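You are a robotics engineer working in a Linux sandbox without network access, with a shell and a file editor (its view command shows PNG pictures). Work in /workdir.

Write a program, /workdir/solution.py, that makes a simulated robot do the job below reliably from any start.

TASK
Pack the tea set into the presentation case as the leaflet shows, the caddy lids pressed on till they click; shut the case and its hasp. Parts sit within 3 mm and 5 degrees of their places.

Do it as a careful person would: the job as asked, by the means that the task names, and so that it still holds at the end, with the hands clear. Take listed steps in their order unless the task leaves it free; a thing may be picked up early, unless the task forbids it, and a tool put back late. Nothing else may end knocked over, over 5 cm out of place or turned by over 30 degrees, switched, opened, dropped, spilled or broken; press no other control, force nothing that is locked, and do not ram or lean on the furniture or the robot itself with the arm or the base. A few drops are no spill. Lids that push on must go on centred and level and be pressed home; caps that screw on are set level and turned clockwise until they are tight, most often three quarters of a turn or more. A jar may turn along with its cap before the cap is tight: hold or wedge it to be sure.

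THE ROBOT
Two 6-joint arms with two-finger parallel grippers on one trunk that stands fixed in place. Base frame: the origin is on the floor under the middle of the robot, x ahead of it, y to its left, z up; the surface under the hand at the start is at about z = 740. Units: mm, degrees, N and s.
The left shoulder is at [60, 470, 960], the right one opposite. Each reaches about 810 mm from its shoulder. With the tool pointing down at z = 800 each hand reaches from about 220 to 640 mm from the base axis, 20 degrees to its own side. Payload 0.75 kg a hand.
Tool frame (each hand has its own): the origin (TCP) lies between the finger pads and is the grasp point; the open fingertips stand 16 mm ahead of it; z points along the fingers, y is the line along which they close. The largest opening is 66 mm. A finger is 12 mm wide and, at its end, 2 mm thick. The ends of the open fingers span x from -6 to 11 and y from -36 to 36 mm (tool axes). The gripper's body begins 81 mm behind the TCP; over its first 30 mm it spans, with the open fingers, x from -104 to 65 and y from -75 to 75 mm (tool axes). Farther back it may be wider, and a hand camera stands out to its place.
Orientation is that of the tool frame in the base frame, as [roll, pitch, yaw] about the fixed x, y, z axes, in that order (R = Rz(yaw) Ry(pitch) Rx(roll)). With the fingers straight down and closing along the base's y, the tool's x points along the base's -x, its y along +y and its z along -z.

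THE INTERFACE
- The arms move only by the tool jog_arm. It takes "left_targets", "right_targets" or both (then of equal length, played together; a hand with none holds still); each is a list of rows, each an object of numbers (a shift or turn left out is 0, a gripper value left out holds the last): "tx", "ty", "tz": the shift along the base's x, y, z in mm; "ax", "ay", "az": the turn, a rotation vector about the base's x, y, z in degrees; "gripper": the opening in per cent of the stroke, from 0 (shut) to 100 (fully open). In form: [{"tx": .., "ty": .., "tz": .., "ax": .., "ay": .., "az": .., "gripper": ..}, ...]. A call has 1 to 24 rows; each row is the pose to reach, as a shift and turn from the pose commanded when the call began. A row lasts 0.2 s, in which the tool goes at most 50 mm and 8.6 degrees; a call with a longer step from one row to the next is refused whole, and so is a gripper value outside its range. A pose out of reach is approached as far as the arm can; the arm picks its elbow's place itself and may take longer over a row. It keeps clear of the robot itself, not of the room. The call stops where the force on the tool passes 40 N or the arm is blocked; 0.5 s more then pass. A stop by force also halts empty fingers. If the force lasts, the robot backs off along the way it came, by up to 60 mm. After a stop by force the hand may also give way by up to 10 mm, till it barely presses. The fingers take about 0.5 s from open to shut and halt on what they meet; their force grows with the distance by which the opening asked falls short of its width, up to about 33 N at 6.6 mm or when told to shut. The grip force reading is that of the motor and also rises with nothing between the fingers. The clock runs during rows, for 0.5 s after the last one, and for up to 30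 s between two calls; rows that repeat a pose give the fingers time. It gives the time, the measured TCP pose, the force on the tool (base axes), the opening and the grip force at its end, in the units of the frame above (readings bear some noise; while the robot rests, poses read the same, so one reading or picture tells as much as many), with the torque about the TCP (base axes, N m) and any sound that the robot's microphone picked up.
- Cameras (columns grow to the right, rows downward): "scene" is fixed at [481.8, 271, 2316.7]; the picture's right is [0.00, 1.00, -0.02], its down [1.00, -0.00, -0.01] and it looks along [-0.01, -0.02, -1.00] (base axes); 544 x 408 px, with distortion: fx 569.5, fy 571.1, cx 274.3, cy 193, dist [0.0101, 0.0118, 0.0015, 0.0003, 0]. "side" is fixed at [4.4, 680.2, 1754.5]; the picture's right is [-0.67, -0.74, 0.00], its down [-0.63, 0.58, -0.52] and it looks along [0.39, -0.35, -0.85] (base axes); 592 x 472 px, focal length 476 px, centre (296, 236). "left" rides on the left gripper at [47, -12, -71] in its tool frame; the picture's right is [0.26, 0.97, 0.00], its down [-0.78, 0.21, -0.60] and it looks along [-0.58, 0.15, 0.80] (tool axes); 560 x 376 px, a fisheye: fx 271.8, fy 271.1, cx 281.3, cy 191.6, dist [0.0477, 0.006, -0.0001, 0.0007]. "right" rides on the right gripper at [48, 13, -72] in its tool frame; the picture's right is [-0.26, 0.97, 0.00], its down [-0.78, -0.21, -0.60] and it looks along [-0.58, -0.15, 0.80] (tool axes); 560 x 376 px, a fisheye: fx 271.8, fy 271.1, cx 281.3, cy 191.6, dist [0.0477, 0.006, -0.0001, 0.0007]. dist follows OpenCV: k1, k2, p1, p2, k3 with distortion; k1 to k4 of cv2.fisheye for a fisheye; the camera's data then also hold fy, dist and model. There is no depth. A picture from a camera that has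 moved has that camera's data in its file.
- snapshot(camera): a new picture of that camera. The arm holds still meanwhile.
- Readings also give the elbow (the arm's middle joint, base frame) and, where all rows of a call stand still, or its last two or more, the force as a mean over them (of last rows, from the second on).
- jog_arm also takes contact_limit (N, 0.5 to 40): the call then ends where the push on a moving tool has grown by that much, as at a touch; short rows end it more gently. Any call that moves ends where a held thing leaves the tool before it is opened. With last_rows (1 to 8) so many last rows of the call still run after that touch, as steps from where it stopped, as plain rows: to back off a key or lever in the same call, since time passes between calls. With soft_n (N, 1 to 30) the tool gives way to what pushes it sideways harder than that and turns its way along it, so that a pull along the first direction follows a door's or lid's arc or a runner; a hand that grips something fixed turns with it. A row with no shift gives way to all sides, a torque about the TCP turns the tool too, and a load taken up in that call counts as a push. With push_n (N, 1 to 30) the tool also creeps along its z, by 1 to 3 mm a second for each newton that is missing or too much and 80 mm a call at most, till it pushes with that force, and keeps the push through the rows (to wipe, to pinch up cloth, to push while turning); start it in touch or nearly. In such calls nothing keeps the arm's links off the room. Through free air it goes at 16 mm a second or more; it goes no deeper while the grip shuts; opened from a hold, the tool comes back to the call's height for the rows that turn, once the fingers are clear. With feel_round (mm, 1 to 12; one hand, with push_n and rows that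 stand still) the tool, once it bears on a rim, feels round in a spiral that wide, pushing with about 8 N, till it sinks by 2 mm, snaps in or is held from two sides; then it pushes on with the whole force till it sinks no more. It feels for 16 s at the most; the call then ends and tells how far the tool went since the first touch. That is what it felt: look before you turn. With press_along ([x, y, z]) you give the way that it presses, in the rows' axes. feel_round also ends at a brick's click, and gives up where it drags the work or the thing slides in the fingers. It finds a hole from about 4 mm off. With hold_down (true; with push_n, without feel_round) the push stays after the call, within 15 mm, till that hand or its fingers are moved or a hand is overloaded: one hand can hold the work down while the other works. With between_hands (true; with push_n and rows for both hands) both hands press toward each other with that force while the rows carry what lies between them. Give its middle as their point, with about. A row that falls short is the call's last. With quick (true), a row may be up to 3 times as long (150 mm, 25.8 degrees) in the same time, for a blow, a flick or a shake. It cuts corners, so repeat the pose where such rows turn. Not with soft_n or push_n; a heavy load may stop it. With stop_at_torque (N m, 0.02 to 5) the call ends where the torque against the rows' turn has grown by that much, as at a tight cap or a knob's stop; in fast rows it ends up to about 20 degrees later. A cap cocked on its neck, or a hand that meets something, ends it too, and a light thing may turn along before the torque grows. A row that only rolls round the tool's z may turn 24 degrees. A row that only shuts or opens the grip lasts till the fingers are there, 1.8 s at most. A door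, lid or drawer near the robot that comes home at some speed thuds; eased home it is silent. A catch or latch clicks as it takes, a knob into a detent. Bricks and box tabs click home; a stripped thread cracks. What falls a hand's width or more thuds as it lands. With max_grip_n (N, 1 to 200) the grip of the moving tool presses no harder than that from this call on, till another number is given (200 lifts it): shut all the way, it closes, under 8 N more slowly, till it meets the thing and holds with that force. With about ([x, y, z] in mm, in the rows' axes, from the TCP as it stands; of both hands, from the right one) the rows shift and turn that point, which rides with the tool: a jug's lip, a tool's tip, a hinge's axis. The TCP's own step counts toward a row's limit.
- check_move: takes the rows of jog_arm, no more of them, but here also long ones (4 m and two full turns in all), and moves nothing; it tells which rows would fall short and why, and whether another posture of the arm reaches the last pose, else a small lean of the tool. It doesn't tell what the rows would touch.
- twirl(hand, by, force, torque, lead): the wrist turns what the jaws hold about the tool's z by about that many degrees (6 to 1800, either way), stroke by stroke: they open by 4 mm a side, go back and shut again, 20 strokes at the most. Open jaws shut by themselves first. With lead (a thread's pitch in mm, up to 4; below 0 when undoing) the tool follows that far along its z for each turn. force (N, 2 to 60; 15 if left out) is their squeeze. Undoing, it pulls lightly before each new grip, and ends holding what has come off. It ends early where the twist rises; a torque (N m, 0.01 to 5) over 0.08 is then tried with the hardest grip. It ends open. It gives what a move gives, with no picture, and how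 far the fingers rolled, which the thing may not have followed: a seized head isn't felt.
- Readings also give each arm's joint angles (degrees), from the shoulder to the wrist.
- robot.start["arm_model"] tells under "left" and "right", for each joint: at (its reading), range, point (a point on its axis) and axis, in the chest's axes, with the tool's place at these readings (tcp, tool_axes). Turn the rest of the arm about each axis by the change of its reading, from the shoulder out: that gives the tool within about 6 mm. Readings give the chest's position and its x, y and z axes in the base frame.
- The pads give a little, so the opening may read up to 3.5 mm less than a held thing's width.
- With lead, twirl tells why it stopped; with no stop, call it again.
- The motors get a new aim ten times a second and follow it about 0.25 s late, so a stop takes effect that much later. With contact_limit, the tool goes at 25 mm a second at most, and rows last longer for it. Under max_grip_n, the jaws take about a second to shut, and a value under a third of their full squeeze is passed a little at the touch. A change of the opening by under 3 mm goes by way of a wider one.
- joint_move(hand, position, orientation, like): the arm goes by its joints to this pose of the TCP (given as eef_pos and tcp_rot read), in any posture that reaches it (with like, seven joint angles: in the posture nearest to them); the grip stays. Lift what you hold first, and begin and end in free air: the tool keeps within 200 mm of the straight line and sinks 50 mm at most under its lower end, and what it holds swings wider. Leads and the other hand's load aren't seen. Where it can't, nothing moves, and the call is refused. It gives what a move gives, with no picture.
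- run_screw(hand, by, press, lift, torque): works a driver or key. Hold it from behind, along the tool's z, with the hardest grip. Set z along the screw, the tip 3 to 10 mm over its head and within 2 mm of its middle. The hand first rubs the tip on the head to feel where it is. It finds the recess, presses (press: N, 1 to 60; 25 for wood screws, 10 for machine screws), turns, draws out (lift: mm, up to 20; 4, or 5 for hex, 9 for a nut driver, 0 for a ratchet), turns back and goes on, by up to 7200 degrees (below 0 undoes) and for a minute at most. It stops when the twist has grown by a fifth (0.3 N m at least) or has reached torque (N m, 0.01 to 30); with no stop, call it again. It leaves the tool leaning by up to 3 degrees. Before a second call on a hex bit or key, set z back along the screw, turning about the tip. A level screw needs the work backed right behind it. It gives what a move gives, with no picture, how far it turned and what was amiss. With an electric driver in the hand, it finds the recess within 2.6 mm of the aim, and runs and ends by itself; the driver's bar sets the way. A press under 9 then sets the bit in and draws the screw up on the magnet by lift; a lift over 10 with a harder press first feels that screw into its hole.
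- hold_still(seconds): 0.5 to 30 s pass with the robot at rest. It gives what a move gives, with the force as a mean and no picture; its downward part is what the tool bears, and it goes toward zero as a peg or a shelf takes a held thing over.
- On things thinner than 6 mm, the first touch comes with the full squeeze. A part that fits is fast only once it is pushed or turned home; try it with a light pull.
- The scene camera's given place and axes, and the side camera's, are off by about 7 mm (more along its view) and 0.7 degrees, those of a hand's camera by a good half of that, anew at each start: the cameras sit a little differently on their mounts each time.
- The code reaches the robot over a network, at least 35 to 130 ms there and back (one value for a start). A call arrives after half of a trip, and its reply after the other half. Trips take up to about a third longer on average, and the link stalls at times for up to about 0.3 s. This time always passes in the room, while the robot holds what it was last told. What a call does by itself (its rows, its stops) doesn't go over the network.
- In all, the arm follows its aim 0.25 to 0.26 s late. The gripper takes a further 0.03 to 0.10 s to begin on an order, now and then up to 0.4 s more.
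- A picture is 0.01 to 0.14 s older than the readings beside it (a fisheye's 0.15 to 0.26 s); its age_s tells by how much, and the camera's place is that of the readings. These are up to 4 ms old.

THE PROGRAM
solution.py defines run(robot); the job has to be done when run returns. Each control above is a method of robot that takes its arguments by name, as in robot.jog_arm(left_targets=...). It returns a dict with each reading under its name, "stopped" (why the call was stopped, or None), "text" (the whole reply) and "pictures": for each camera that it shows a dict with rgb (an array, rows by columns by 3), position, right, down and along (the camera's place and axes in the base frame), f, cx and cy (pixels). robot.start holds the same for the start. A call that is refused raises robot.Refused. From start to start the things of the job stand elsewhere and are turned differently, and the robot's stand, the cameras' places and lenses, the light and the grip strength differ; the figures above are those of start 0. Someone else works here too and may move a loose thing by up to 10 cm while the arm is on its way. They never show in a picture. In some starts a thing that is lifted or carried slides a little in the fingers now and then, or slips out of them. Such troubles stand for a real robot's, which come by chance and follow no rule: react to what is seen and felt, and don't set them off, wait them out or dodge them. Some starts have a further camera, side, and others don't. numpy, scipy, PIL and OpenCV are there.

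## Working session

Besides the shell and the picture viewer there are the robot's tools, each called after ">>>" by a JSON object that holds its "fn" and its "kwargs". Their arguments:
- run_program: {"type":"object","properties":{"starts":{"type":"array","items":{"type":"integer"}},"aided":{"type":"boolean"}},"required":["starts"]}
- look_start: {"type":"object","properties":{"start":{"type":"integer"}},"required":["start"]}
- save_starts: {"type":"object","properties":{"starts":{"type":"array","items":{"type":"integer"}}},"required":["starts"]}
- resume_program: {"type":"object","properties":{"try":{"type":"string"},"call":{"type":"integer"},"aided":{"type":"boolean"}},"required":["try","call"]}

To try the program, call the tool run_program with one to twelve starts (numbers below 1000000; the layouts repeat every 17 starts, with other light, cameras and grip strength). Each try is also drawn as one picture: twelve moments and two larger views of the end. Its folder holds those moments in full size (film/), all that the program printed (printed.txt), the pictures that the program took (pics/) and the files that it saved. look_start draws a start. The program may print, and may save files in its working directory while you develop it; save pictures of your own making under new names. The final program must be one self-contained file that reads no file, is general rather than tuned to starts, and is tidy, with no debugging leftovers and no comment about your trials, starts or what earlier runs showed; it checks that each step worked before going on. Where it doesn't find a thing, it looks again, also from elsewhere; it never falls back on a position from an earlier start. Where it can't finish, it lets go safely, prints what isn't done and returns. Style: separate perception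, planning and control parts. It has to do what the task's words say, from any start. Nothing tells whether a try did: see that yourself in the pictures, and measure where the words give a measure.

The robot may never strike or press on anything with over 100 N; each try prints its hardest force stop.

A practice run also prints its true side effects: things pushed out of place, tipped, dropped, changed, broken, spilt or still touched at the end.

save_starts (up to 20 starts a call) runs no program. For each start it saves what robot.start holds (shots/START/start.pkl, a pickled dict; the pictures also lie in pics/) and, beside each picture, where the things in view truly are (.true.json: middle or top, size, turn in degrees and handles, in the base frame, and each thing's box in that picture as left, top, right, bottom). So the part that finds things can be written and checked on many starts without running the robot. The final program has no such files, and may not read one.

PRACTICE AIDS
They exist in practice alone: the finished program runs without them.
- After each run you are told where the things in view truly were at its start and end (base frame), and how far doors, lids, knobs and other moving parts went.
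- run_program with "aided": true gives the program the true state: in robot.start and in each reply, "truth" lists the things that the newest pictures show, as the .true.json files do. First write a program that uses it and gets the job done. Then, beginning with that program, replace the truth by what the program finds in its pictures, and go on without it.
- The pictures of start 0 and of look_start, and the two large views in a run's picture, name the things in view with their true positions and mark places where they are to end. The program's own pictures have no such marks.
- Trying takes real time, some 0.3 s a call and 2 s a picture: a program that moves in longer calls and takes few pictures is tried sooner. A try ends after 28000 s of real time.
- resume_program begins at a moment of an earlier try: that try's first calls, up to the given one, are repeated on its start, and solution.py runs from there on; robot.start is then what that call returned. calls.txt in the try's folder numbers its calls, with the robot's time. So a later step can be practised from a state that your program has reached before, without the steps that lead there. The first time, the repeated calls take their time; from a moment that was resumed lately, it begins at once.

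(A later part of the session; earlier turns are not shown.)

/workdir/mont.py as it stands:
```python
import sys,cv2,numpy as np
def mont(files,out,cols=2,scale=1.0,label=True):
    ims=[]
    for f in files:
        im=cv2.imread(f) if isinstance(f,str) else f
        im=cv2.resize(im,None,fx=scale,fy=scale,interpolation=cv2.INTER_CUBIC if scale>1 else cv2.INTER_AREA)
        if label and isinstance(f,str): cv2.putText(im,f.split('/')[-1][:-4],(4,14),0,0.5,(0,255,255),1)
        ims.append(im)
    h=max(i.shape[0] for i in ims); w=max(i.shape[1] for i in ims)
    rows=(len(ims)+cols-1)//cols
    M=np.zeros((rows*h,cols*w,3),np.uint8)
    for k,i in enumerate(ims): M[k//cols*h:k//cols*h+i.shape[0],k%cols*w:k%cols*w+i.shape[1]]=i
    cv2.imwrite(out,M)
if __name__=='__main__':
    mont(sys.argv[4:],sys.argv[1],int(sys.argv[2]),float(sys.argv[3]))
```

View /workdir/v/a.png

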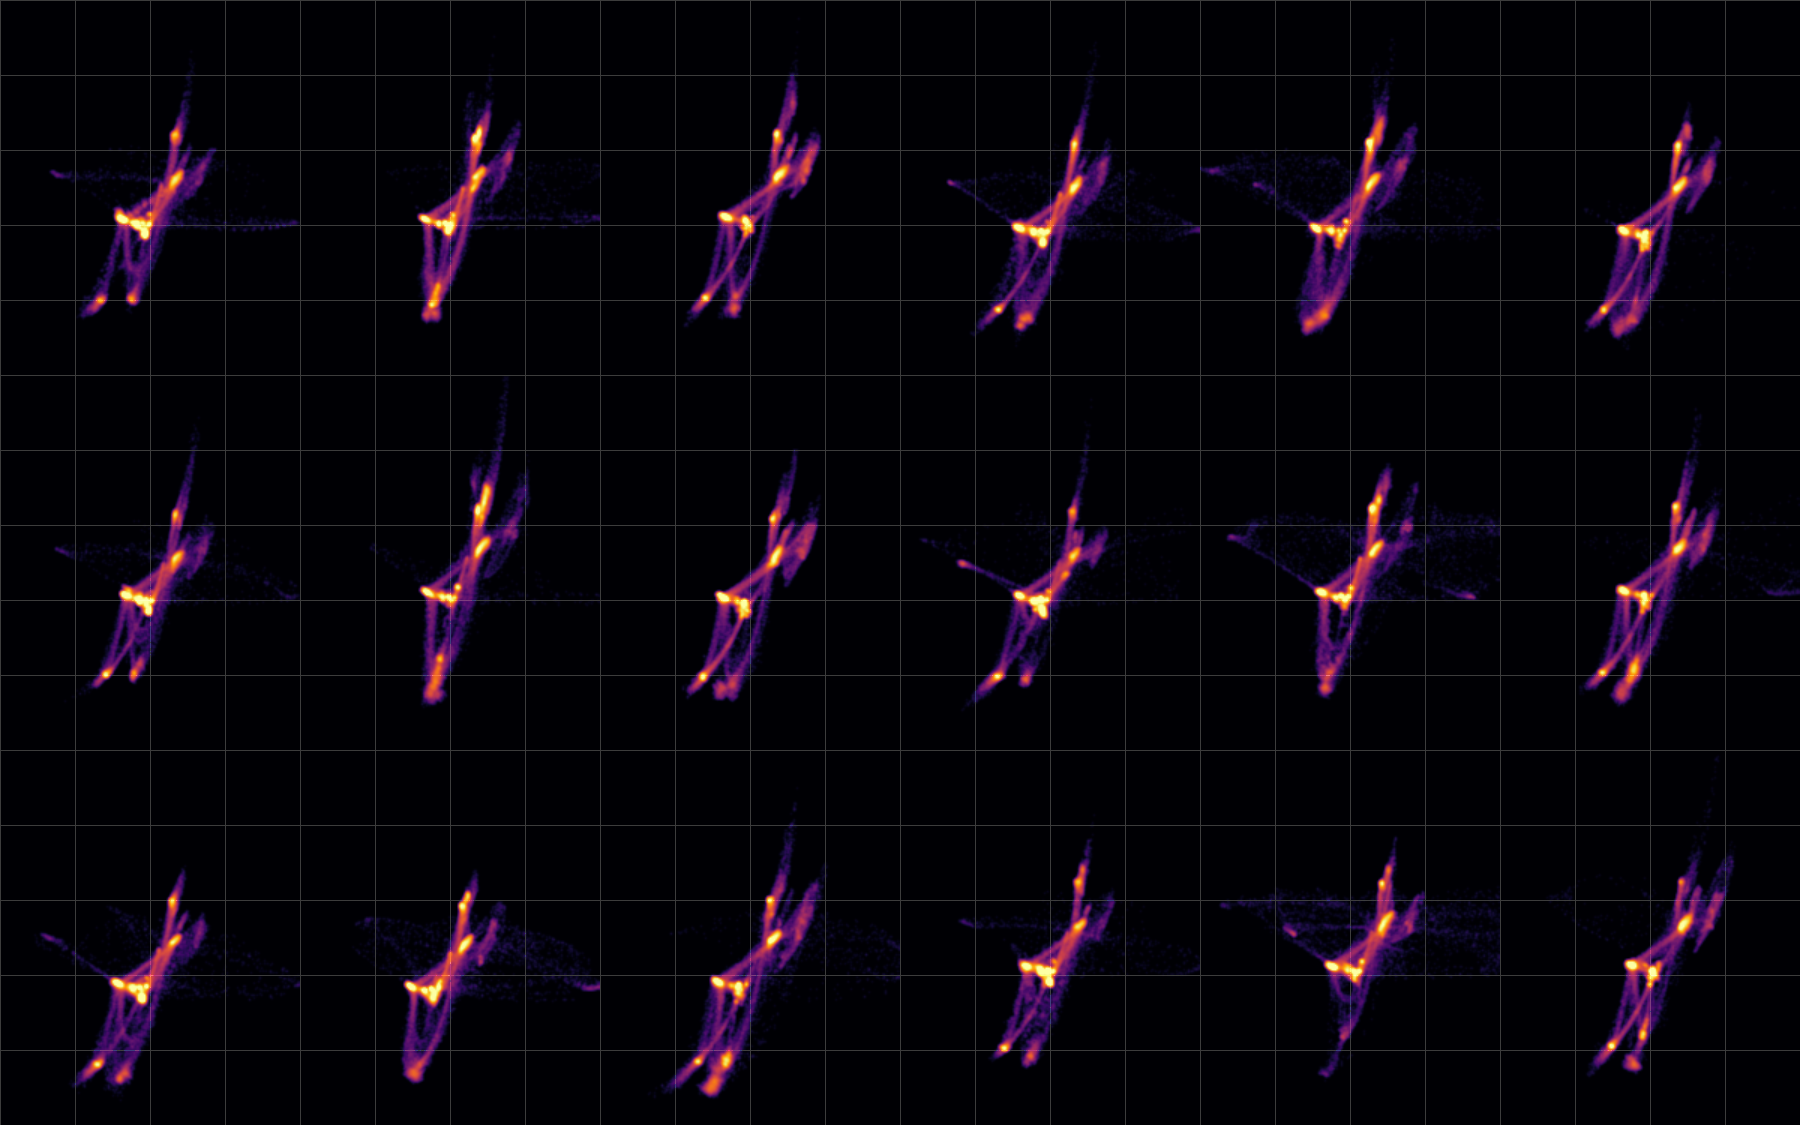

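```bash
cd /workdir; ls; ls src exp runs v | head -120; wc -l src/*.py exp/*.py dev.py mont.py
```

```text
dev.py
exp
mont.py
pics
py
runs
shots
solution.py
src
start0
v
exp:
casefit0.py
col0.py
e1.py
e2.py
fing0.py
fing1.py
kin0.py
simple.py
views.pkl

runs:
002_start3
003_start0
004_start10
004_start13
004_start14
004_start3
004_start4
004_start9
005_start0
005_start16
005_start4
005_start5
005_start7
005_start8

src:
a_base.py
b_arm.py
c_edges.py

v:
a.png
b.png
m0.png
m1.png
  168 src/a_base.py
   79 src/b_arm.py
  182 src/c_edges.py
   97 exp/casefit0.py
   16 exp/col0.py
   15 exp/e1.py
   32 exp/e2.py
   59 exp/fing0.py
   18 exp/fing1.py
   29 exp/kin0.py
   31 exp/simple.py
   27 dev.py
   15 mont.py
  768 total
```

```bash
cd /workdir; cat src/a_base.py src/b_arm.py src/c_edges.py
```

```text
import math
import time

import cv2
import numpy as np
from scipy import ndimage
from scipy.spatial.transform import Rotation

cv2.setNumThreads(1)

# ======================================================================
# Geometry: poses are 4x4 matrices in mm; angles are degrees
# ======================================================================

UP = np.array([0.0, 0.0, 1.0])


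def vec(*values):
    return np.array(values, float)


def unit(v):
    return v / (np.linalg.norm(v, axis=-1, keepdims=True) + 1e-12)


def norm(v):
    return float(np.linalg.norm(v))


def wrap(angle):
    return (angle + 180.0) % 360.0 - 180.0


def heading(v):
    return math.degrees(math.atan2(v[1], v[0]))


def bearing(angle):
    return vec(math.cos(math.radians(angle)), math.sin(math.radians(angle)), 0.0)


def angle_between(a, b):
    return math.degrees(math.atan2(norm(np.cross(a, b)), float(np.dot(a, b))))


def turn(rotvec):
    """Rotation matrix of a rotation vector in degrees."""
    return cv2.Rodrigues(np.radians(np.asarray(rotvec, float)))[0]


def turn_of(R):
    return Rotation.from_matrix(R).as_rotvec(degrees=True)


def turn_z(angle):
    return turn([0.0, 0.0, angle])


def turn_onto(a, b):
    """The least rotation that takes direction a to direction b."""
    axis = np.cross(a, b)
    if norm(axis) < 1e-9:
        return np.eye(3) if np.dot(a, b) > 0 else turn(180 * unit(np.cross(a, a[[1, 2, 0]] + [0.1, 0, 0])))
    return turn(unit(axis) * angle_between(a, b))


def pose(p=(0.0, 0.0, 0.0), R=None):
    T = np.eye(4)
    T[:3, 3] = p
    if R is not None:
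        T[:3, :3] = R
    return T


def inverse(T):
    return pose(-T[:3, :3].T @ T[:3, 3], T[:3, :3].T)


def apply(T, points):
    return np.asarray(points, float) @ T[:3, :3].T + T[:3, 3]


def shifted(T, shift):
    return pose(T[:3, 3] + shift, T[:3, :3])


def turned_about(T, point, R):
    return pose(point + R @ (T[:3, 3] - point), R @ T[:3, :3])


def difference(goal, T):
    """Shift and rotation vector, in the base's axes, that take T to goal."""
    return np.r_[goal[:3, 3] - T[:3, 3], turn_of(goal[:3, :3] @ T[:3, :3].T)]


def moved(T, step):
    return pose(T[:3, 3] + step[:3], turn(step[3:]) @ T[:3, :3])


def tool_axes(azimuth, lean=0.0, roll=0.0):
    """Tool pointing down, its fingers leaning toward the azimuth, then rolled about its own z."""
    return turn_z(azimuth) @ turn([0.0, -lean, 0.0]) @ np.diag([-1.0, 1.0, -1.0]) @ turn_z(roll)


# ======================================================================
# Cameras
# ======================================================================

class Lens:
    """Maps between pixels and directions in a camera's own axes."""

    def __init__(self, picture):
        self.f = vec(picture['f'], picture.get('fy', picture['f']))
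        self.c = vec(picture['cx'], picture['cy']) - 0.5
        self.fisheye = picture.get('model') == 'fisheye'
        self.k = np.r_[picture.get('dist', np.zeros(5)), np.zeros(5)][:5]
        self.height, self.width = picture['rgb'].shape[:2]

    def _bend(self, theta):
        t = theta * theta
        k = self.k
        return 1 + t * (k[0] + t * (k[1] + t * (k[2] + t * k[3])))

    def _distort(self, x, y):
        k1, k2, p1, p2, k3 = self.k
        r = np.minimum(x * x + y * y, 4.0)
        g = 1 + r * (k1 + r * (k2 + r * k3))
        return (x * g + 2 * p1 * x * y + p2 * (r + 2 * x * x),
                y * g + p1 * (r + 2 * y * y) + 2 * p2 * x * y)

    def project(self, P):
        x, y, z = P[..., 0], P[..., 1], P[..., 2]
        if self.fisheye:
            r = np.hypot(x, y) + 1e-9
            theta = np.arctan2(r, z)
            s = theta * self._bend(theta) / r
            u, v = x * s, y * s
        else:
            z = np.maximum(z, 1.0)
            u, v = self._distort(x / z, y / z)
        return np.stack([u, v], -1) * self.f + self.c

    def rays(self, pixels):
        q = (np.asarray(pixels, float) - self.c) / self.f
        u, v = q[..., 0], q[..., 1]
        if self.fisheye:
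            r = np.hypot(u, v) + 1e-9
            theta = r
            for _ in range(12):
                theta = r / self._bend(theta)
            s = np.sin(theta) / r
            return np.stack([u * s, v * s, np.cos(theta)], -1)
        x, y = u, v
        for _ in range(8):
            a, b = self._distort(x, y)
            x, y = x + u - a, y + v - b
        return unit(np.stack([x, y, np.ones_like(x)], -1))


def camera_pose(picture):
    axes = np.array([picture['right'], picture['down'], picture['along']], float).T
    return pose(picture['position'], Rotation.from_matrix(axes).as_matrix())


def read_pose(reading, side):
    R = Rotation.from_euler('xyz', reading[side + '_tcp_rot'], degrees=True).as_matrix()
    return pose(reading[side + '_eef_pos'], R)

# ======================================================================
# The arm's geometry
# ======================================================================

SIDES = ('left', 'right')
REAL_JOINTS = [0, 1, 3, 4, 5, 6]


def spin(axis, angles):
    """Rotation matrices about the y (1) or z (2) axis for an array of angles."""
    c, s = np.cos(np.radians(angles)), np.sin(np.radians(angles))
    R = np.zeros(np.shape(angles) + (3, 3))
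    i, j = (axis + 1) % 3, (axis + 2) % 3
    R[..., axis, axis] = 1.0
    R[..., i, i], R[..., i, j], R[..., j, i], R[..., j, j] = c, -s, s, c
    return R


class Linkage:
    """Kinematics of one arm. Its angles are waist, shoulder, elbow, forearm roll, wrist pitch and tool roll."""

    def __init__(self, start, side):
        model = start['arm_model'][side]
        point, at = np.array(model['point'], float), np.array(model['at'], float)
        self.side = side
        self.shoulder = point[1] + np.round(np.array(start['chest position'], float) / 5) * 5
        upper = point[3] - point[1]
        self.upper = norm(upper)
        self.bend = angle_between(upper, UP) * np.sign(upper[0]) - at[1]
        self.fore = norm(point[5] - point[3])
        self.hand = norm(np.array(model['tcp']) - point[5])
        mirror = np.sign(model['axis'][0][2])
        self.signs = vec(mirror, 1, 1, mirror, 1, mirror)
        self.limits = np.sort(np.array(model['range'], float)[REAL_JOINTS] * self.signs[:, None], 1)

    def angles(self, reading):
        return np.array(reading[self.side + '_joint angles'], float)[REAL_JOINTS] * self.signs

    def frames(self, a):
        """Elbow, wrist, the forearm's axes and the tool's pose."""
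        waist = spin(2, a[..., 0])
        elbow = self.shoulder + (waist @ spin(1, a[..., 1] + self.bend))[..., 2] * self.upper
        fore = waist @ spin(1, a[..., 1] + a[..., 2]) @ spin(2, a[..., 3])
        wrist = elbow + fore[..., 2] * self.fore
        T = np.zeros(a.shape[:-1] + (4, 4))
        T[..., :3, :3] = fore @ spin(1, a[..., 4]) @ spin(2, a[..., 5])
        T[..., :3, 3] = wrist + T[..., :3, 2] * self.hand
        T[..., 3, 3] = 1.0
        return elbow, wrist, fore, T

    def tool(self, a):
        return self.frames(a)[3]

    def solve(self, T):
        """Angles for the poses, and how many millimetres of reach or degrees of travel each leaves to spare."""
        d = T[..., :3, 3] - T[..., :3, 2] * self.hand - self.shoulder
        out, span = np.hypot(d[..., 0], d[..., 1]), np.linalg.norm(d, axis=-1)
        u, f = self.upper, self.fore
        lift = np.degrees(np.arccos(np.clip((u * u + span ** 2 - f * f) / (2 * u * span), -1, 1)))
        fold = np.degrees(np.arccos(np.clip((span ** 2 - u * u - f * f) / (2 * u * f), -1, 1)))
        waist = np.degrees(np.arctan2(d[..., 1], d[..., 0]))
        shoulder = np.degrees(np.arctan2(out, d[..., 2])) - lift - self.bend
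        elbow = fold + self.bend
        W = np.swapaxes(spin(2, waist) @ spin(1, shoulder + elbow), -1, -2) @ T[..., :3, :3]
        a = np.stack([waist, shoulder, elbow,
                      np.degrees(np.arctan2(W[..., 1, 2], W[..., 0, 2])),
                      np.degrees(np.arccos(np.clip(W[..., 2, 2], -1, 1))),
                      np.degrees(np.arctan2(W[..., 2, 1], -W[..., 2, 0]))], -1)
        travel = np.minimum(a - self.limits[:, 0], self.limits[:, 1] - a)
        spare = np.minimum.reduce([u + f - span, 1.5 * travel.min(-1), a[..., 4] - 6.0,
                                   110.0 - np.abs(a[..., 3])])
        return a, spare

    def azimuth(self, point):
        return heading(point - self.shoulder)

    def distance(self, point):
        return norm((point - self.shoulder)[:2])

# ======================================================================
# Perception: fitting the edges of a known shape to a picture
# ======================================================================

BRIGHTER = vec(0.4, 0.4, 0.2)
YELLOWER = vec(0.5, 0.5, -1.0)
BLUER = vec(-0.3, -0.7, 1.0)
REDDER = vec(1.0, -0.6, -0.4)
ANY_CHANGE = vec(0.0, 0.0, 0.0)


class Edges:
    """Samples on a shape's edges: place, direction, outward side, and how the colour changes outward."""

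    def __init__(self, point, tangent, outward, change):
        self.point = np.atleast_2d(point)
        self.tangent, self.outward, self.change = (
            np.broadcast_to(a, self.point.shape) for a in (tangent, outward, change))

    def __len__(self):
        return len(self.point)

    def __getitem__(self, keep):
        return Edges(self.point[keep], self.tangent[keep], self.outward[keep], self.change[keep])

    def placed(self, T):
        R = T[:3, :3].T
        return Edges(apply(T, self.point), self.tangent @ R, self.outward @ R, self.change)

    @staticmethod
    def join(pieces):
        return Edges(*(np.concatenate([getattr(e, name) for e in pieces])
                       for name in ('point', 'tangent', 'outward', 'change')))

    @staticmethod
    def line(a, b, outward, change, count):
        a, b = np.asarray(a, float), np.asarray(b, float)
        t = (np.arange(count)[:, None] + 0.5) / count
        return Edges(a + t * (b - a), unit(b - a), np.asarray(outward, float), change)

    @staticmethod
    def circle(centre, radius, change, count=36):
        a = (np.arange(count) + 0.5) * 2 * np.pi / count
        radial = np.c_[np.cos(a), np.sin(a), 0 * a]
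        return Edges(centre + radius * radial, np.c_[-np.sin(a), np.cos(a), 0 * a], radial, change)


def sample(image, pixels, border=0, method=cv2.INTER_LINEAR):
    shape = pixels.shape[:-1]
    flat = np.ascontiguousarray(pixels, np.float32).reshape(-1, 2)
    rows = -(-len(flat) // 1024) or 1
    padded = np.zeros((rows * 1024, 2), np.float32)
    padded[:len(flat)] = flat
    out = cv2.remap(image, padded.reshape(rows, 1024, 2), None, method, borderValue=(border,) * 4)
    return out.reshape((rows * 1024,) + image.shape[2:])[:len(flat)].reshape(shape + image.shape[2:])


class View:
    """A picture with its lens, the camera's pose and the pixels that show the robot's own fingers."""

    def __init__(self, picture, T=None, gains=(1.0, 1.0, 1.0)):
        self.lens = Lens(picture)
        self.raw = np.asarray(picture['rgb'])[..., :3]
        self.hidden = np.zeros(self.raw.shape[:2], np.uint8)
        if self.lens.fisheye:
            black = (cv2.blur(self.raw.max(2), (3, 3)) < 4).astype(np.uint8)
            rows, columns = np.indices(black.shape)
            black[np.hypot(columns - self.lens.c[0], rows - self.lens.c[1]) < 0.5 * self.lens.width] = 0
            self.hidden = cv2.dilate(black, np.ones((13, 13), np.uint8))
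        self.place(camera_pose(picture) if T is None else T)
        self.balance(gains)

    def place(self, T):
        self.T, self.to_camera, self.eye = T, inverse(T), T[:3, 3]

    def balance(self, gains):
        self.image = cv2.GaussianBlur(self.raw.astype(np.float32), (0, 0), 0.6) * np.float32(gains)

    def project(self, points):
        return self.lens.project(apply(self.to_camera, points))

    def rays(self, pixels):
        return self.lens.rays(pixels) @ self.T[:3, :3].T

    def on_level(self, pixels, height):
        d = self.rays(pixels)
        return self.eye + d * ((height - self.eye[2]) / np.minimum(d[..., 2], -1e-3))[..., None]

    def shows(self, points):
        return sample(self.hidden, self.project(points), 1, cv2.INTER_NEAREST) == 0

    def scale_at(self, point):
        """Pixels per millimetre."""
        return self.lens.f[0] / max(norm(point - self.eye), 1.0)

    def trace(self, edges):
        """Pixels of the edge samples and their outward normals in the picture."""
        p = edges.point
        uv, along, out = self.project(np.stack([p, p + 0.1 * edges.tangent, p + 0.1 * edges.outward]))
        t = unit(along - uv)
        n = np.c_[-t[:, 1], t[:, 0]]
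        return uv, n * np.where(np.sum((out - uv) * n, 1) < 0, -1.0, 1.0)[:, None]

    def match(self, edges, reach, hidden=None, least=2.5):
        """Finds the best step in colour within reach (pixels) of each sample, across the edge."""
        hidden = self.hidden if hidden is None else hidden
        uv, n = self.trace(edges)
        t = np.c_[n[:, 1], -n[:, 0]]
        step = 0.5 if reach < 6 else 1.0
        s = np.arange(-math.ceil(reach / step) - 2, math.ceil(reach / step) + 3) * step
        line = uv[:, None] + n[:, None] * s[:, None]
        profile = sample(self.image, line + t[:, None] * vec(-1.3, 0, 1.3)[:, None, None, None]).mean(0)
        slope = (profile[:, 2:] - profile[:, :-2]) / (2 * step)
        signed = np.einsum('nkc,nc->nk', slope, edges.change)
        chroma = slope - slope.mean(2, keepdims=True)
        unsigned = np.sqrt(slope.mean(2) ** 2 + 2.0 * np.sum(chroma ** 2, 2))
        d = np.where(edges.change.any(1)[:, None], signed, unsigned)
        s = s[1:-1]
        blind = sample(hidden, line[:, 1:-1], 1, cv2.INTER_NEAREST) > 0
        peak = (d[:, 1:-1] >= d[:, 2:]) & (d[:, 1:-1] > d[:, :-2]) & (d[:, 1:-1] > least) & ~blind[:, 1:-1]
        merit = np.where(peak, np.sqrt(np.abs(d[:, 1:-1])) * np.exp(-0.7 * (s[1:-1] / reach) ** 2), 0.0)
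        i, k = np.arange(len(uv)), merit.argmax(1) + 1
        bend = np.minimum(d[i, k - 1] - 2 * d[i, k] + d[i, k + 1], -1e-6)
        offset = s[k] + step * np.clip(0.5 * (d[i, k - 1] - d[i, k + 1]) / bend, -0.5, 0.5)
        visible = ~blind[:, len(s) // 2]
        return Matches(edges, uv + n * offset[:, None], n, visible, visible & (merit.max(1) > 0), d[i, k])


class Matches:
    def __init__(self, edges, pixel, normal, visible, found, strength):
        self.edges, self.pixel, self.normal = edges, pixel, normal
        self.visible, self.found, self.strength = visible, found, strength

    def misses(self, view, points=None):
        points = self.edges.point if points is None else points
        return np.sum((view.project(points) - self.pixel) * self.normal, -1)


class Fit:
    """A shape's pose, the information that the edges hold on it, and how many of them agree."""

    def __init__(self, T, information, agreeing, visible, total):
        self.T, self.information = T, information
        self.agreeing, self.visible = agreeing, visible
        self.support = agreeing / max(visible, 1.0)
        self.shown = visible / max(total, 1.0)


def spread(*sigmas):
    """Information matrix of independent errors."""
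    return np.diag(1.0 / np.square(np.array(sigmas, float)))


def refine(views, outline, T, prior, reaches, centre=None, hidden=None, tolerance=0.8):
    """Moves the pose T till the edges that outline(eye) gives, in the shape's frame, lie on the pictures' edges.

    prior is the information on the pose's shift and turn (base axes) from centre, which is T if left out.
    """
    centre = T if centre is None else centre
    hidden = hidden or [None] * len(views)
    information, agreeing, visible, total = np.zeros((6, 6)), 0.0, 0, 0
    for reach in reaches:
        matches = [view.match(outline(apply(inverse(T), view.eye)).placed(T), reach, mask)
                   for view, mask in zip(views, hidden)]
        matched_at = inverse(T)
        width = max(0.45, 0.22 * reach)
        for _ in range(3):
            information, pull, agreeing, visible, total = np.zeros((6, 6)), np.zeros(6), 0.0, 0, 0
            for view, m in zip(views, matches):
                points = apply(T @ matched_at, m.edges.point)
                miss = m.misses(view, points + np.vstack([np.zeros(3), 0.05 * np.eye(3)])[:, None])
                slide = (miss[1:] - miss[0]).T / 0.05
                J = np.c_[slide, np.radians(np.cross(points - T[:3, 3], slide))]
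                weight = m.found / (1 + (miss[0] / (1.5 * width)) ** 2) ** 2 / (2.0 * width) ** 2
                information += J.T @ (J * weight[:, None])
                pull -= J.T @ (weight * miss[0])
                agreeing += np.sum(m.found * np.exp(-0.5 * (miss[0] / tolerance) ** 2))
                visible += m.visible.sum()
                total += len(m.visible)
            T = moved(T, np.linalg.solve(information + prior, pull + prior @ difference(centre, T)))
    return Fit(T, information, agreeing, visible, total)
```

```bash
cd /workdir; cat dev.py mont.py exp/simple.py exp/e2.py exp/casefit0.py
```

```text
import sys,glob,json,pickle,os
def load_src(*names):
    g={}
    for n in names or sorted(glob.glob('/workdir/src/*.py')):
        exec(compile(open(n).read(),n,'exec'),g)
    return g
def shot(i): return pickle.load(open(f'/workdir/shots/{i}/start.pkl','rb'))
def shot_truth(i):
    d={}
    for f in glob.glob(f'/workdir/shots/{i}/pics/*.true.json'):
        for t in json.load(open(f))['things']: d[(t['name'],tuple(t['centre']))]=t
    return list(d.values())
import numpy as np, cv2
np.set_printoptions(suppress=True,precision=2,linewidth=200)
def log_of(run): return pickle.load(open(f'/workdir/runs/{run}/log.pkl','rb'))
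def ortho(g,pic,T,F,xr,yr,z,s=3):
    xs=np.arange(xr[0],xr[1],1/s); ys=np.arange(yr[1],yr[0],-1/s)
    X,Y=np.meshgrid(xs,ys); P=np.stack([X,Y,0*X+z],-1)
    uv=g['Lens'](pic).project(g['apply'](g['inverse'](T)@F,P)).astype(np.float32)
    return cv2.remap(np.ascontiguousarray(pic['rgb'][...,::-1]),uv[...,0],uv[...,1],cv2.INTER_CUBIC)
def grid(im,xr,yr,s,step=20,col=(255,255,255)):
    o=im.copy()
    for x in range(int(np.ceil(xr[0]/step))*step,int(xr[1]),step):
        u=int(round((x-xr[0])*s)); cv2.line(o,(u,0),(u,o.shape[0]),col,1); cv2.putText(im,str(x),(u+1,10),0,0.35,(0,255,255))
    for y in range(int(np.ceil(yr[0]/step))*step,int(yr[1]),step):
        v=int(round((yr[1]-y)*s)); cv2.line(o,(0,v),(o.shape[1],v),col,1); cv2.putText(im,str(y),(1,v-1),0,0.35,(0,255,255))
    return cv2.addWeighted(im,0.8,o,0.2,0)
import sys,cv2,numpy as np
def mont(files,out,cols=2,scale=1.0,label=True):
    ims=[]
    for f in files:
        im=cv2.imread(f) if isinstance(f,str) else f
        im=cv2.resize(im,None,fx=scale,fy=scale,interpolation=cv2.INTER_CUBIC if scale>1 else cv2.INTER_AREA)
        if label and isinstance(f,str): cv2.putText(im,f.split('/')[-1][:-4],(4,14),0,0.5,(0,255,255),1)
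        ims.append(im)
    h=max(i.shape[0] for i in ims); w=max(i.shape[1] for i in ims)
    rows=(len(ims)+cols-1)//cols
    M=np.zeros((rows*h,cols*w,3),np.uint8)
    for k,i in enumerate(ims): M[k//cols*h:k//cols*h+i.shape[0],k%cols*w:k%cols*w+i.shape[1]]=i
    cv2.imwrite(out,M)
if __name__=='__main__':
    mont(sys.argv[4:],sys.argv[1],int(sys.argv[2]),float(sys.argv[3]))
import pickle
LOG=[]
def keep(kind,o,**k):
    d={a:b for a,b in o.items() if a not in('text',)}; d['kind']=kind; d.update(k); LOG.append(d)
def dump(): pickle.dump(LOG,open('log.pkl','wb'))
SH={'left':vec(60,470,960),'right':vec(60,-470,960)}
class Simple:
    def __init__(s,robot,name):
        s.r=robot; s.n=name; s.last=robot.start; s.cmd=read_pose(robot.start,name)
    @property
    def T(s): return read_pose(s.last,s.n)
    def az(s,p): return heading(np.array(p)-SH[s.n])
    def go(s,T,grip=None,step=40,hold=0,quiet=False,**kw):
        while True:
            d=difference(T,s.cmd)
            n=max(1,int(np.ceil(max(norm(d[:3])/step,norm(d[3:])/8))))
            m=min(n,24-hold)
            rows=[dict(zip(['tx','ty','tz','ax','ay','az'],map(float,d*i/n))) for i in list(range(1,m+1))+[m]*hold]
            if grip is not None:
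                for r in rows: r['gripper']=float(grip)
            o=s.r.jog_arm(**{s.n+'_targets':rows},**kw)
            s.cmd=moved(s.cmd,d*m/n); s.last=o
            keep('move',o,side=s.n,cmd=s.cmd.copy())
            if m==n or o['stopped']: break
        extra={k:v for k,v in o.items() if not k.startswith(('left_','right_','chest')) and k not in('text','pictures','truth','stopped','time_s') and 'allow a turn' not in k}
        if not quiet: print('go',s.n,np.round(T[:3,3]),o['time_s'],o['stopped'],'err',np.round(difference(s.T,T),1),'F',o[s.n+'_force'],'gap',o[s.n+'_finger_gap'],o[s.n+'_finger_force'],extra or '')
        return o
    def snap(s,cam=None):
        o=s.r.snapshot(camera=cam or s.n); keep('snap',o,side=s.n,read=s.T,q=s.last[s.n+'_joint angles'],gap=s.last[s.n+'_finger_gap']); return o
def truth(robot,name):
    return [t for t in robot.start['truth'] if t['name']==name]
import builtins
_f=open('log.txt','w')
def print(*a): builtins.print(*a,file=_f,flush=True)
def run(robot):
    keep('start',robot.start)
    c=truth(robot,'presentation case')[0]; C=np.array(c['centre']); F=pose([C[0],C[1],740],turn_z(c['yaw']))
    lid=apply(F,[[x,y,z] for x in np.linspace(-163,163,12) for y,z in [(103,45),(130,145),(158,245),(150,35),(178,135),(205,235)]])
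    L=Simple(robot,'left'); R=Simple(robot,'right')
    L.go(pose([300,600,1060],tool_axes(0))); R.go(pose([300,-600,1060],tool_axes(0)))
    L.snap('scene')
    for A,sg in((L,1),(R,-1)):
        K=Linkage(robot.start,A.n)
        def ok(T):
            a,sp=K.solve(T); e,w,_,_=K.frames(a)
            pts=np.r_[np.linspace(e,w,8),np.linspace(w,T[:3,3],6),apply(T,[[-90,0,-100],[50,60,-90],[50,-60,-90]])]
            return sp>5 and np.linalg.norm(pts[:,None]-lid,axis=2).min()>65 and T[0,3]>270 and pts[:,2].min()>815
        def visit(T):
            path=[moved(A.cmd,difference(T,A.cmd)*s) for s in np.linspace(0.2,1,6)]
            if not all(ok(P) for P in path): return False
            A.go(T,hold=3); A.snap(); return True
        for p,lean in (([350,sg*480,950],0),([480,sg*480,950],0),([400,sg*350,1000],0),([330,sg*200,1030],-10),([450,sg*330,1000],10),([400,sg*400,930],0)):
            p=vec(*p); p[1]+=0.5*C[1]; visit(pose(p,tool_axes(K.azimuth(p),lean)))
        things=[t for t in robot.start['truth'] if 'case' not in t['name'] and (('cup' in t['name'] or 'saucer' in t['name'])==(sg<0))]
        things.sort(key=lambda t:K.azimuth(vec(*t['centre'])))
        for t in things:
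            p=vec(*t['centre']); n=0
            for lean,roll,back in ((0,0,75),(40,0,110),(15,-40*sg,85),(25,0,85)):
                Rr=tool_axes(K.azimuth(p),lean,roll); T=pose(p-Rr[:,2]*back,Rr)
                if n<2 and visit(T): n+=1; LOG[-1]['target']=t
        A.go(shifted(A.cmd,[0,0,max(0,960-A.cmd[2,3])]))
        A.go(pose([300,sg*600,1060],tool_axes(0)))
    dump()
from dev import *
g=load_src('/workdir/src/a_base.py'); globals().update(g)
from scipy.optimize import least_squares
YEL=vec(.5,.5,-1); BLU=vec(-.3,-.7,1); LUM=vec(.4,.4,.2)
G0=dict(ix=156,iy=96,ox=163,oy=103,zt=45,zi=42,sx0=-111.5,sx1=-37,sx2=37,sx3=111.5,sy=-25,sr=29.5,sd=6,tx=-89,ty=51,tr=31.5,td=25,px=11.5,py=51,pr=27.5,pd=28,rx=73,gx=125,cy=51,cr=22.2,cd=30,s0=-149,s1=-34,sw=8.5,kx=56.5,k0=-92,k1=-63,kd=5)
def edges(G,eye):
    "returns P,N(outward dir),W,ok"
    out=[]
    def seg(a,b,n,w,ok=True,k=None):
        k=k or 30; t=(np.arange(k)+.5)/k; P=np.outer(1-t,a)+np.outer(t,b)
        out.append((P,np.tile(unit(vec(*b)-a),(k,1)),np.tile(n,(k,1)),np.tile(w,(k,1)),np.full(k,ok)))
    for ax,s in((0,1),(0,-1),(1,1),(1,-1)):
        n=np.eye(3)[ax]*s; t=np.eye(3)[1-ax]; i=[G['ix'],G['iy']]; o=[G['ox'],G['oy']]
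        h=i[1-ax]-6
        inside=eye@n<i[ax]
        for z,ok in((G['zi'],inside),(G['zt'],not inside)):
            seg(n*i[ax]-t*h+z*UP,n*i[ax]+t*h+z*UP,n,-YEL,ok)
        seg(n*i[ax]-t*h+G['zt']*UP,n*i[ax]+t*h+G['zt']*UP,n,LUM*2,eye@n<i[ax]-80 and not(ax==1 and s==1))
        if not(ax==1 and s==1):
            inside=eye@n<o[ax]
            for z,ok in((G['zt'],inside),(0,not inside)):
                seg(n*o[ax]-t*h+z*UP,n*o[ax]+t*h+z*UP,n,-BLU,ok)
            seg(n*o[ax]-t*h+G['zt']*UP,n*o[ax]+t*h+G['zt']*UP,n-UP,-LUM*2,eye@n>o[ax]+30)
    a=np.linspace(0,2*np.pi,36,endpoint=False); c=np.c_[np.cos(a),np.sin(a),0*a]; tg=np.c_[-np.sin(a),np.cos(a),0*a]
    for x,y,r,d,slot in [(G['sx%d'%i],G['sy'],G['sr'],G['sd'],0) for i in range(4)]+[(G['tx'],G['ty'],G['tr'],G['td'],1),(G['px'],G['py'],G['pr'],G['pd'],0),(G['rx'],G['cy'],G['cr'],G['cd'],0),(G['gx'],G['cy'],G['cr'],G['cd'],0)]:
        C=vec(x,y,G['zi']); P=C+c*r; ok=(abs(c[:,1])>0.35)|(slot==0)
        far=np.sum((eye-P)*c,1)<0
        out.append((P,tg,c,np.tile(LUM,(36,1)),ok&(far|(d>12))))
        B=P-d*UP; hit=B+(eye-B)*(d/(eye[2]-B[0,2]))
        out.append((B,tg,c,np.tile(-LUM,(36,1)),ok&(np.linalg.norm(hit-C,axis=1)<r-2.5)))
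    z=G['zi']
    for x0,x1 in((G['s0'],G['tx']-G['tr']),(G['tx']+G['tr'],G['s1'])):
        for s in(1,-1): seg(vec(x0+2,G['ty']+s*G['sw'],z),vec(x1-2,G['ty']+s*G['sw'],z),vec(0,s,0),LUM,k=5)
    for x,s in((G['s0'],-1),(G['s1'],1)): seg(vec(x,G['ty']-5,z),vec(x,G['ty']+5,z),vec(s,0,0),LUM,k=4)
    for y,s in((G['k0'],-1),(G['k1'],1)):
        seg(vec(-50,y,z),vec(50,y,z),vec(0,s,0),LUM,(eye[1]-y)*s<-30,k=12)
        seg(vec(-50,y,z-G['kd']),vec(50,y,z-G['kd']),vec(0,s,0),-LUM,(eye[1]-y)*s<-50,k=12)
    for s in(1,-1): seg(vec(s*G['kx'],-88,z),vec(s*G['kx'],-67,z),vec(s,0,0),LUM,(eye[0]-s*G['kx'])*s<-30,k=5)
    return [np.concatenate(x) for x in zip(*out)]
def fingers(rgb):
    f=cv2.GaussianBlur(rgb,(0,0),1).astype(float)
    m=((f.max(2)<75)&(f.max(2)-f.min(2)<17))|(f.max(2)<20)
    m=cv2.morphologyEx(m.astype(np.uint8),cv2.MORPH_OPEN,np.ones((7,7)))
    return cv2.dilate(m,np.ones((13,13)))>0
def search(img,bad,lens,X,E,r):
    P,Tg,N,W,ok=E
    uv=lens.project(apply(X,P)); t=unit(lens.project(apply(X,P+Tg*.1))-uv); n=np.c_[-t[:,1],t[:,0]]
    n*=np.sign(np.sum((lens.project(apply(X,P+N*.1))-uv)*n,1))[:,None]
    s=np.arange(-r-1,r+1.01,0.5)
    q=uv[:,None]+n[:,None]*s[None,:,None]
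    prof=sum(cv2.remap(img,*(q+t[:,None]*k).astype(np.float32).transpose(2,0,1).copy(),cv2.INTER_LINEAR) for k in(-1.5,0,1.5))/3
    b=cv2.remap(bad.astype(np.uint8),*q.astype(np.float32).transpose(2,0,1).copy(),cv2.INTER_NEAREST,borderValue=1)[:,1:-1]>0
    f=np.einsum('nkc,nc->nk',prof,W); d=f[:,2:]-f[:,:-2]; s=s[1:-1]
    pk=(d[:,1:-1]>=d[:,2:])&(d[:,1:-1]>d[:,:-2])&~b[:,1:-1]
    sc=np.where(pk,d[:,1:-1]*np.exp(-.5*(s[1:-1]/r)**2),0); k=sc.argmax(1)+1; i=np.arange(len(k))
    off=s[k]+0.25*(d[i,k-1]-d[i,k+1])/np.minimum(d[i,k-1]-2*d[i,k]+d[i,k+1],-1e-6)
    good=ok&(sc.max(1)>2.5)&~b[:,len(s)//2]
    return uv+n*off[:,None],n,good
def step(X,x): return pose(x[:3],turn(x[3:]))@X
def fit(pic,X,G,ranges=(30,20,12,8,5,3,2,2)):
    lens=Lens(pic); img=cv2.GaussianBlur(pic['rgb'].astype(np.float32),(0,0),0.6); bad=fingers(pic['rgb'])
    for r in ranges:
        E=edges(G,inverse(X)[:3,3]); q,n,good=search(img,bad,lens,X,E,r)
        P=E[0][good]
        res=least_squares(lambda x:np.r_[np.sum((lens.project(apply(step(X,x),P))-q[good])*n[good],1),x*r*0.01],np.zeros(6),loss='cauchy',f_scale=r*0.2,max_nfev=15)
        X=step(X,res.x)
    return X,(q,n,good),res.fun[:-6]
if __name__=='__main__':
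    views=[]
    for st in (9,13,14,10,3,4):
        L=log_of(f'004_start{st}'); c=[t for t in L[0]['truth'] if 'case' in t['name']][0]
        F=pose(c['centre'][:2]+[740],turn_z(c['yaw']))@pose([0,3,0])
        for l in L:
            if l['kind']=='snap' and l['side'] in l['pictures'] and l['gap']>20:
                p=l['pictures'][l['side']]; X,m,res=fit(p,inverse(camera_pose(p))@F,G0)
                views.append(dict(st=st,l=l,p=p,X=X,F=F,m=m,res=res))
    G=dict(G0); keys=[k for k in G if k not in('ox','zt_')]
    for it in range(4):
        A=np.zeros((len(keys),)*2); b=np.zeros(len(keys))
        for v in views:
            v['X'],v['m'],v['res']=fit(v['p'],v['X'],G,(3,2))
            if np.mean(abs(v['res'])<0.7)<0.6 or len(v['res'])<120: continue
            q,n,good=v['m']; lens=Lens(v['p']); eye=inverse(v['X'])[:3,3]
            f=lambda X,G:np.sum((lens.project(apply(X,edges(G,eye)[0][good]))-q[good])*n[good],1)
            r0=f(v['X'],G); w=1/np.sqrt(1+(r0/0.5)**2)
            Jp=np.array([f(step(v['X'],e*1e-3),G)-r0 for e in np.eye(6)]).T*1e3*w[:,None]
            Jg=np.array([f(v['X'],{**G,k:G[k]+1e-3})-r0 for k in keys]).T*1e3*w[:,None]
            Jg=Jg-Jp@np.linalg.lstsq(Jp,Jg,rcond=None)[0]
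            A+=Jg.T@Jg; b-=Jg.T@(r0*w)
        for k,d in zip(keys,np.linalg.solve(A+np.eye(len(keys))*0.1,b)): G[k]+=d
        print({k:round(float(x),1) for k,x in G.items()})
    for v in views:
        v['X'],v['m'],v['res']=fit(v['p'],v['X'],G,(3,2)); v['true']=v['F']@inverse(v['X'])
    pickle.dump((G,views),open('exp/views.pkl','wb'))
    for v in views[:32]:
        D=inverse(camera_pose(v['p']))@v['true']
        print(v['st'],v['l']['side'][0],len(v['res']),round(np.median(abs(v['res'])),2),'base',difference(v['true'],camera_pose(v['p'])),'q',np.round(v['l']['q']))
```

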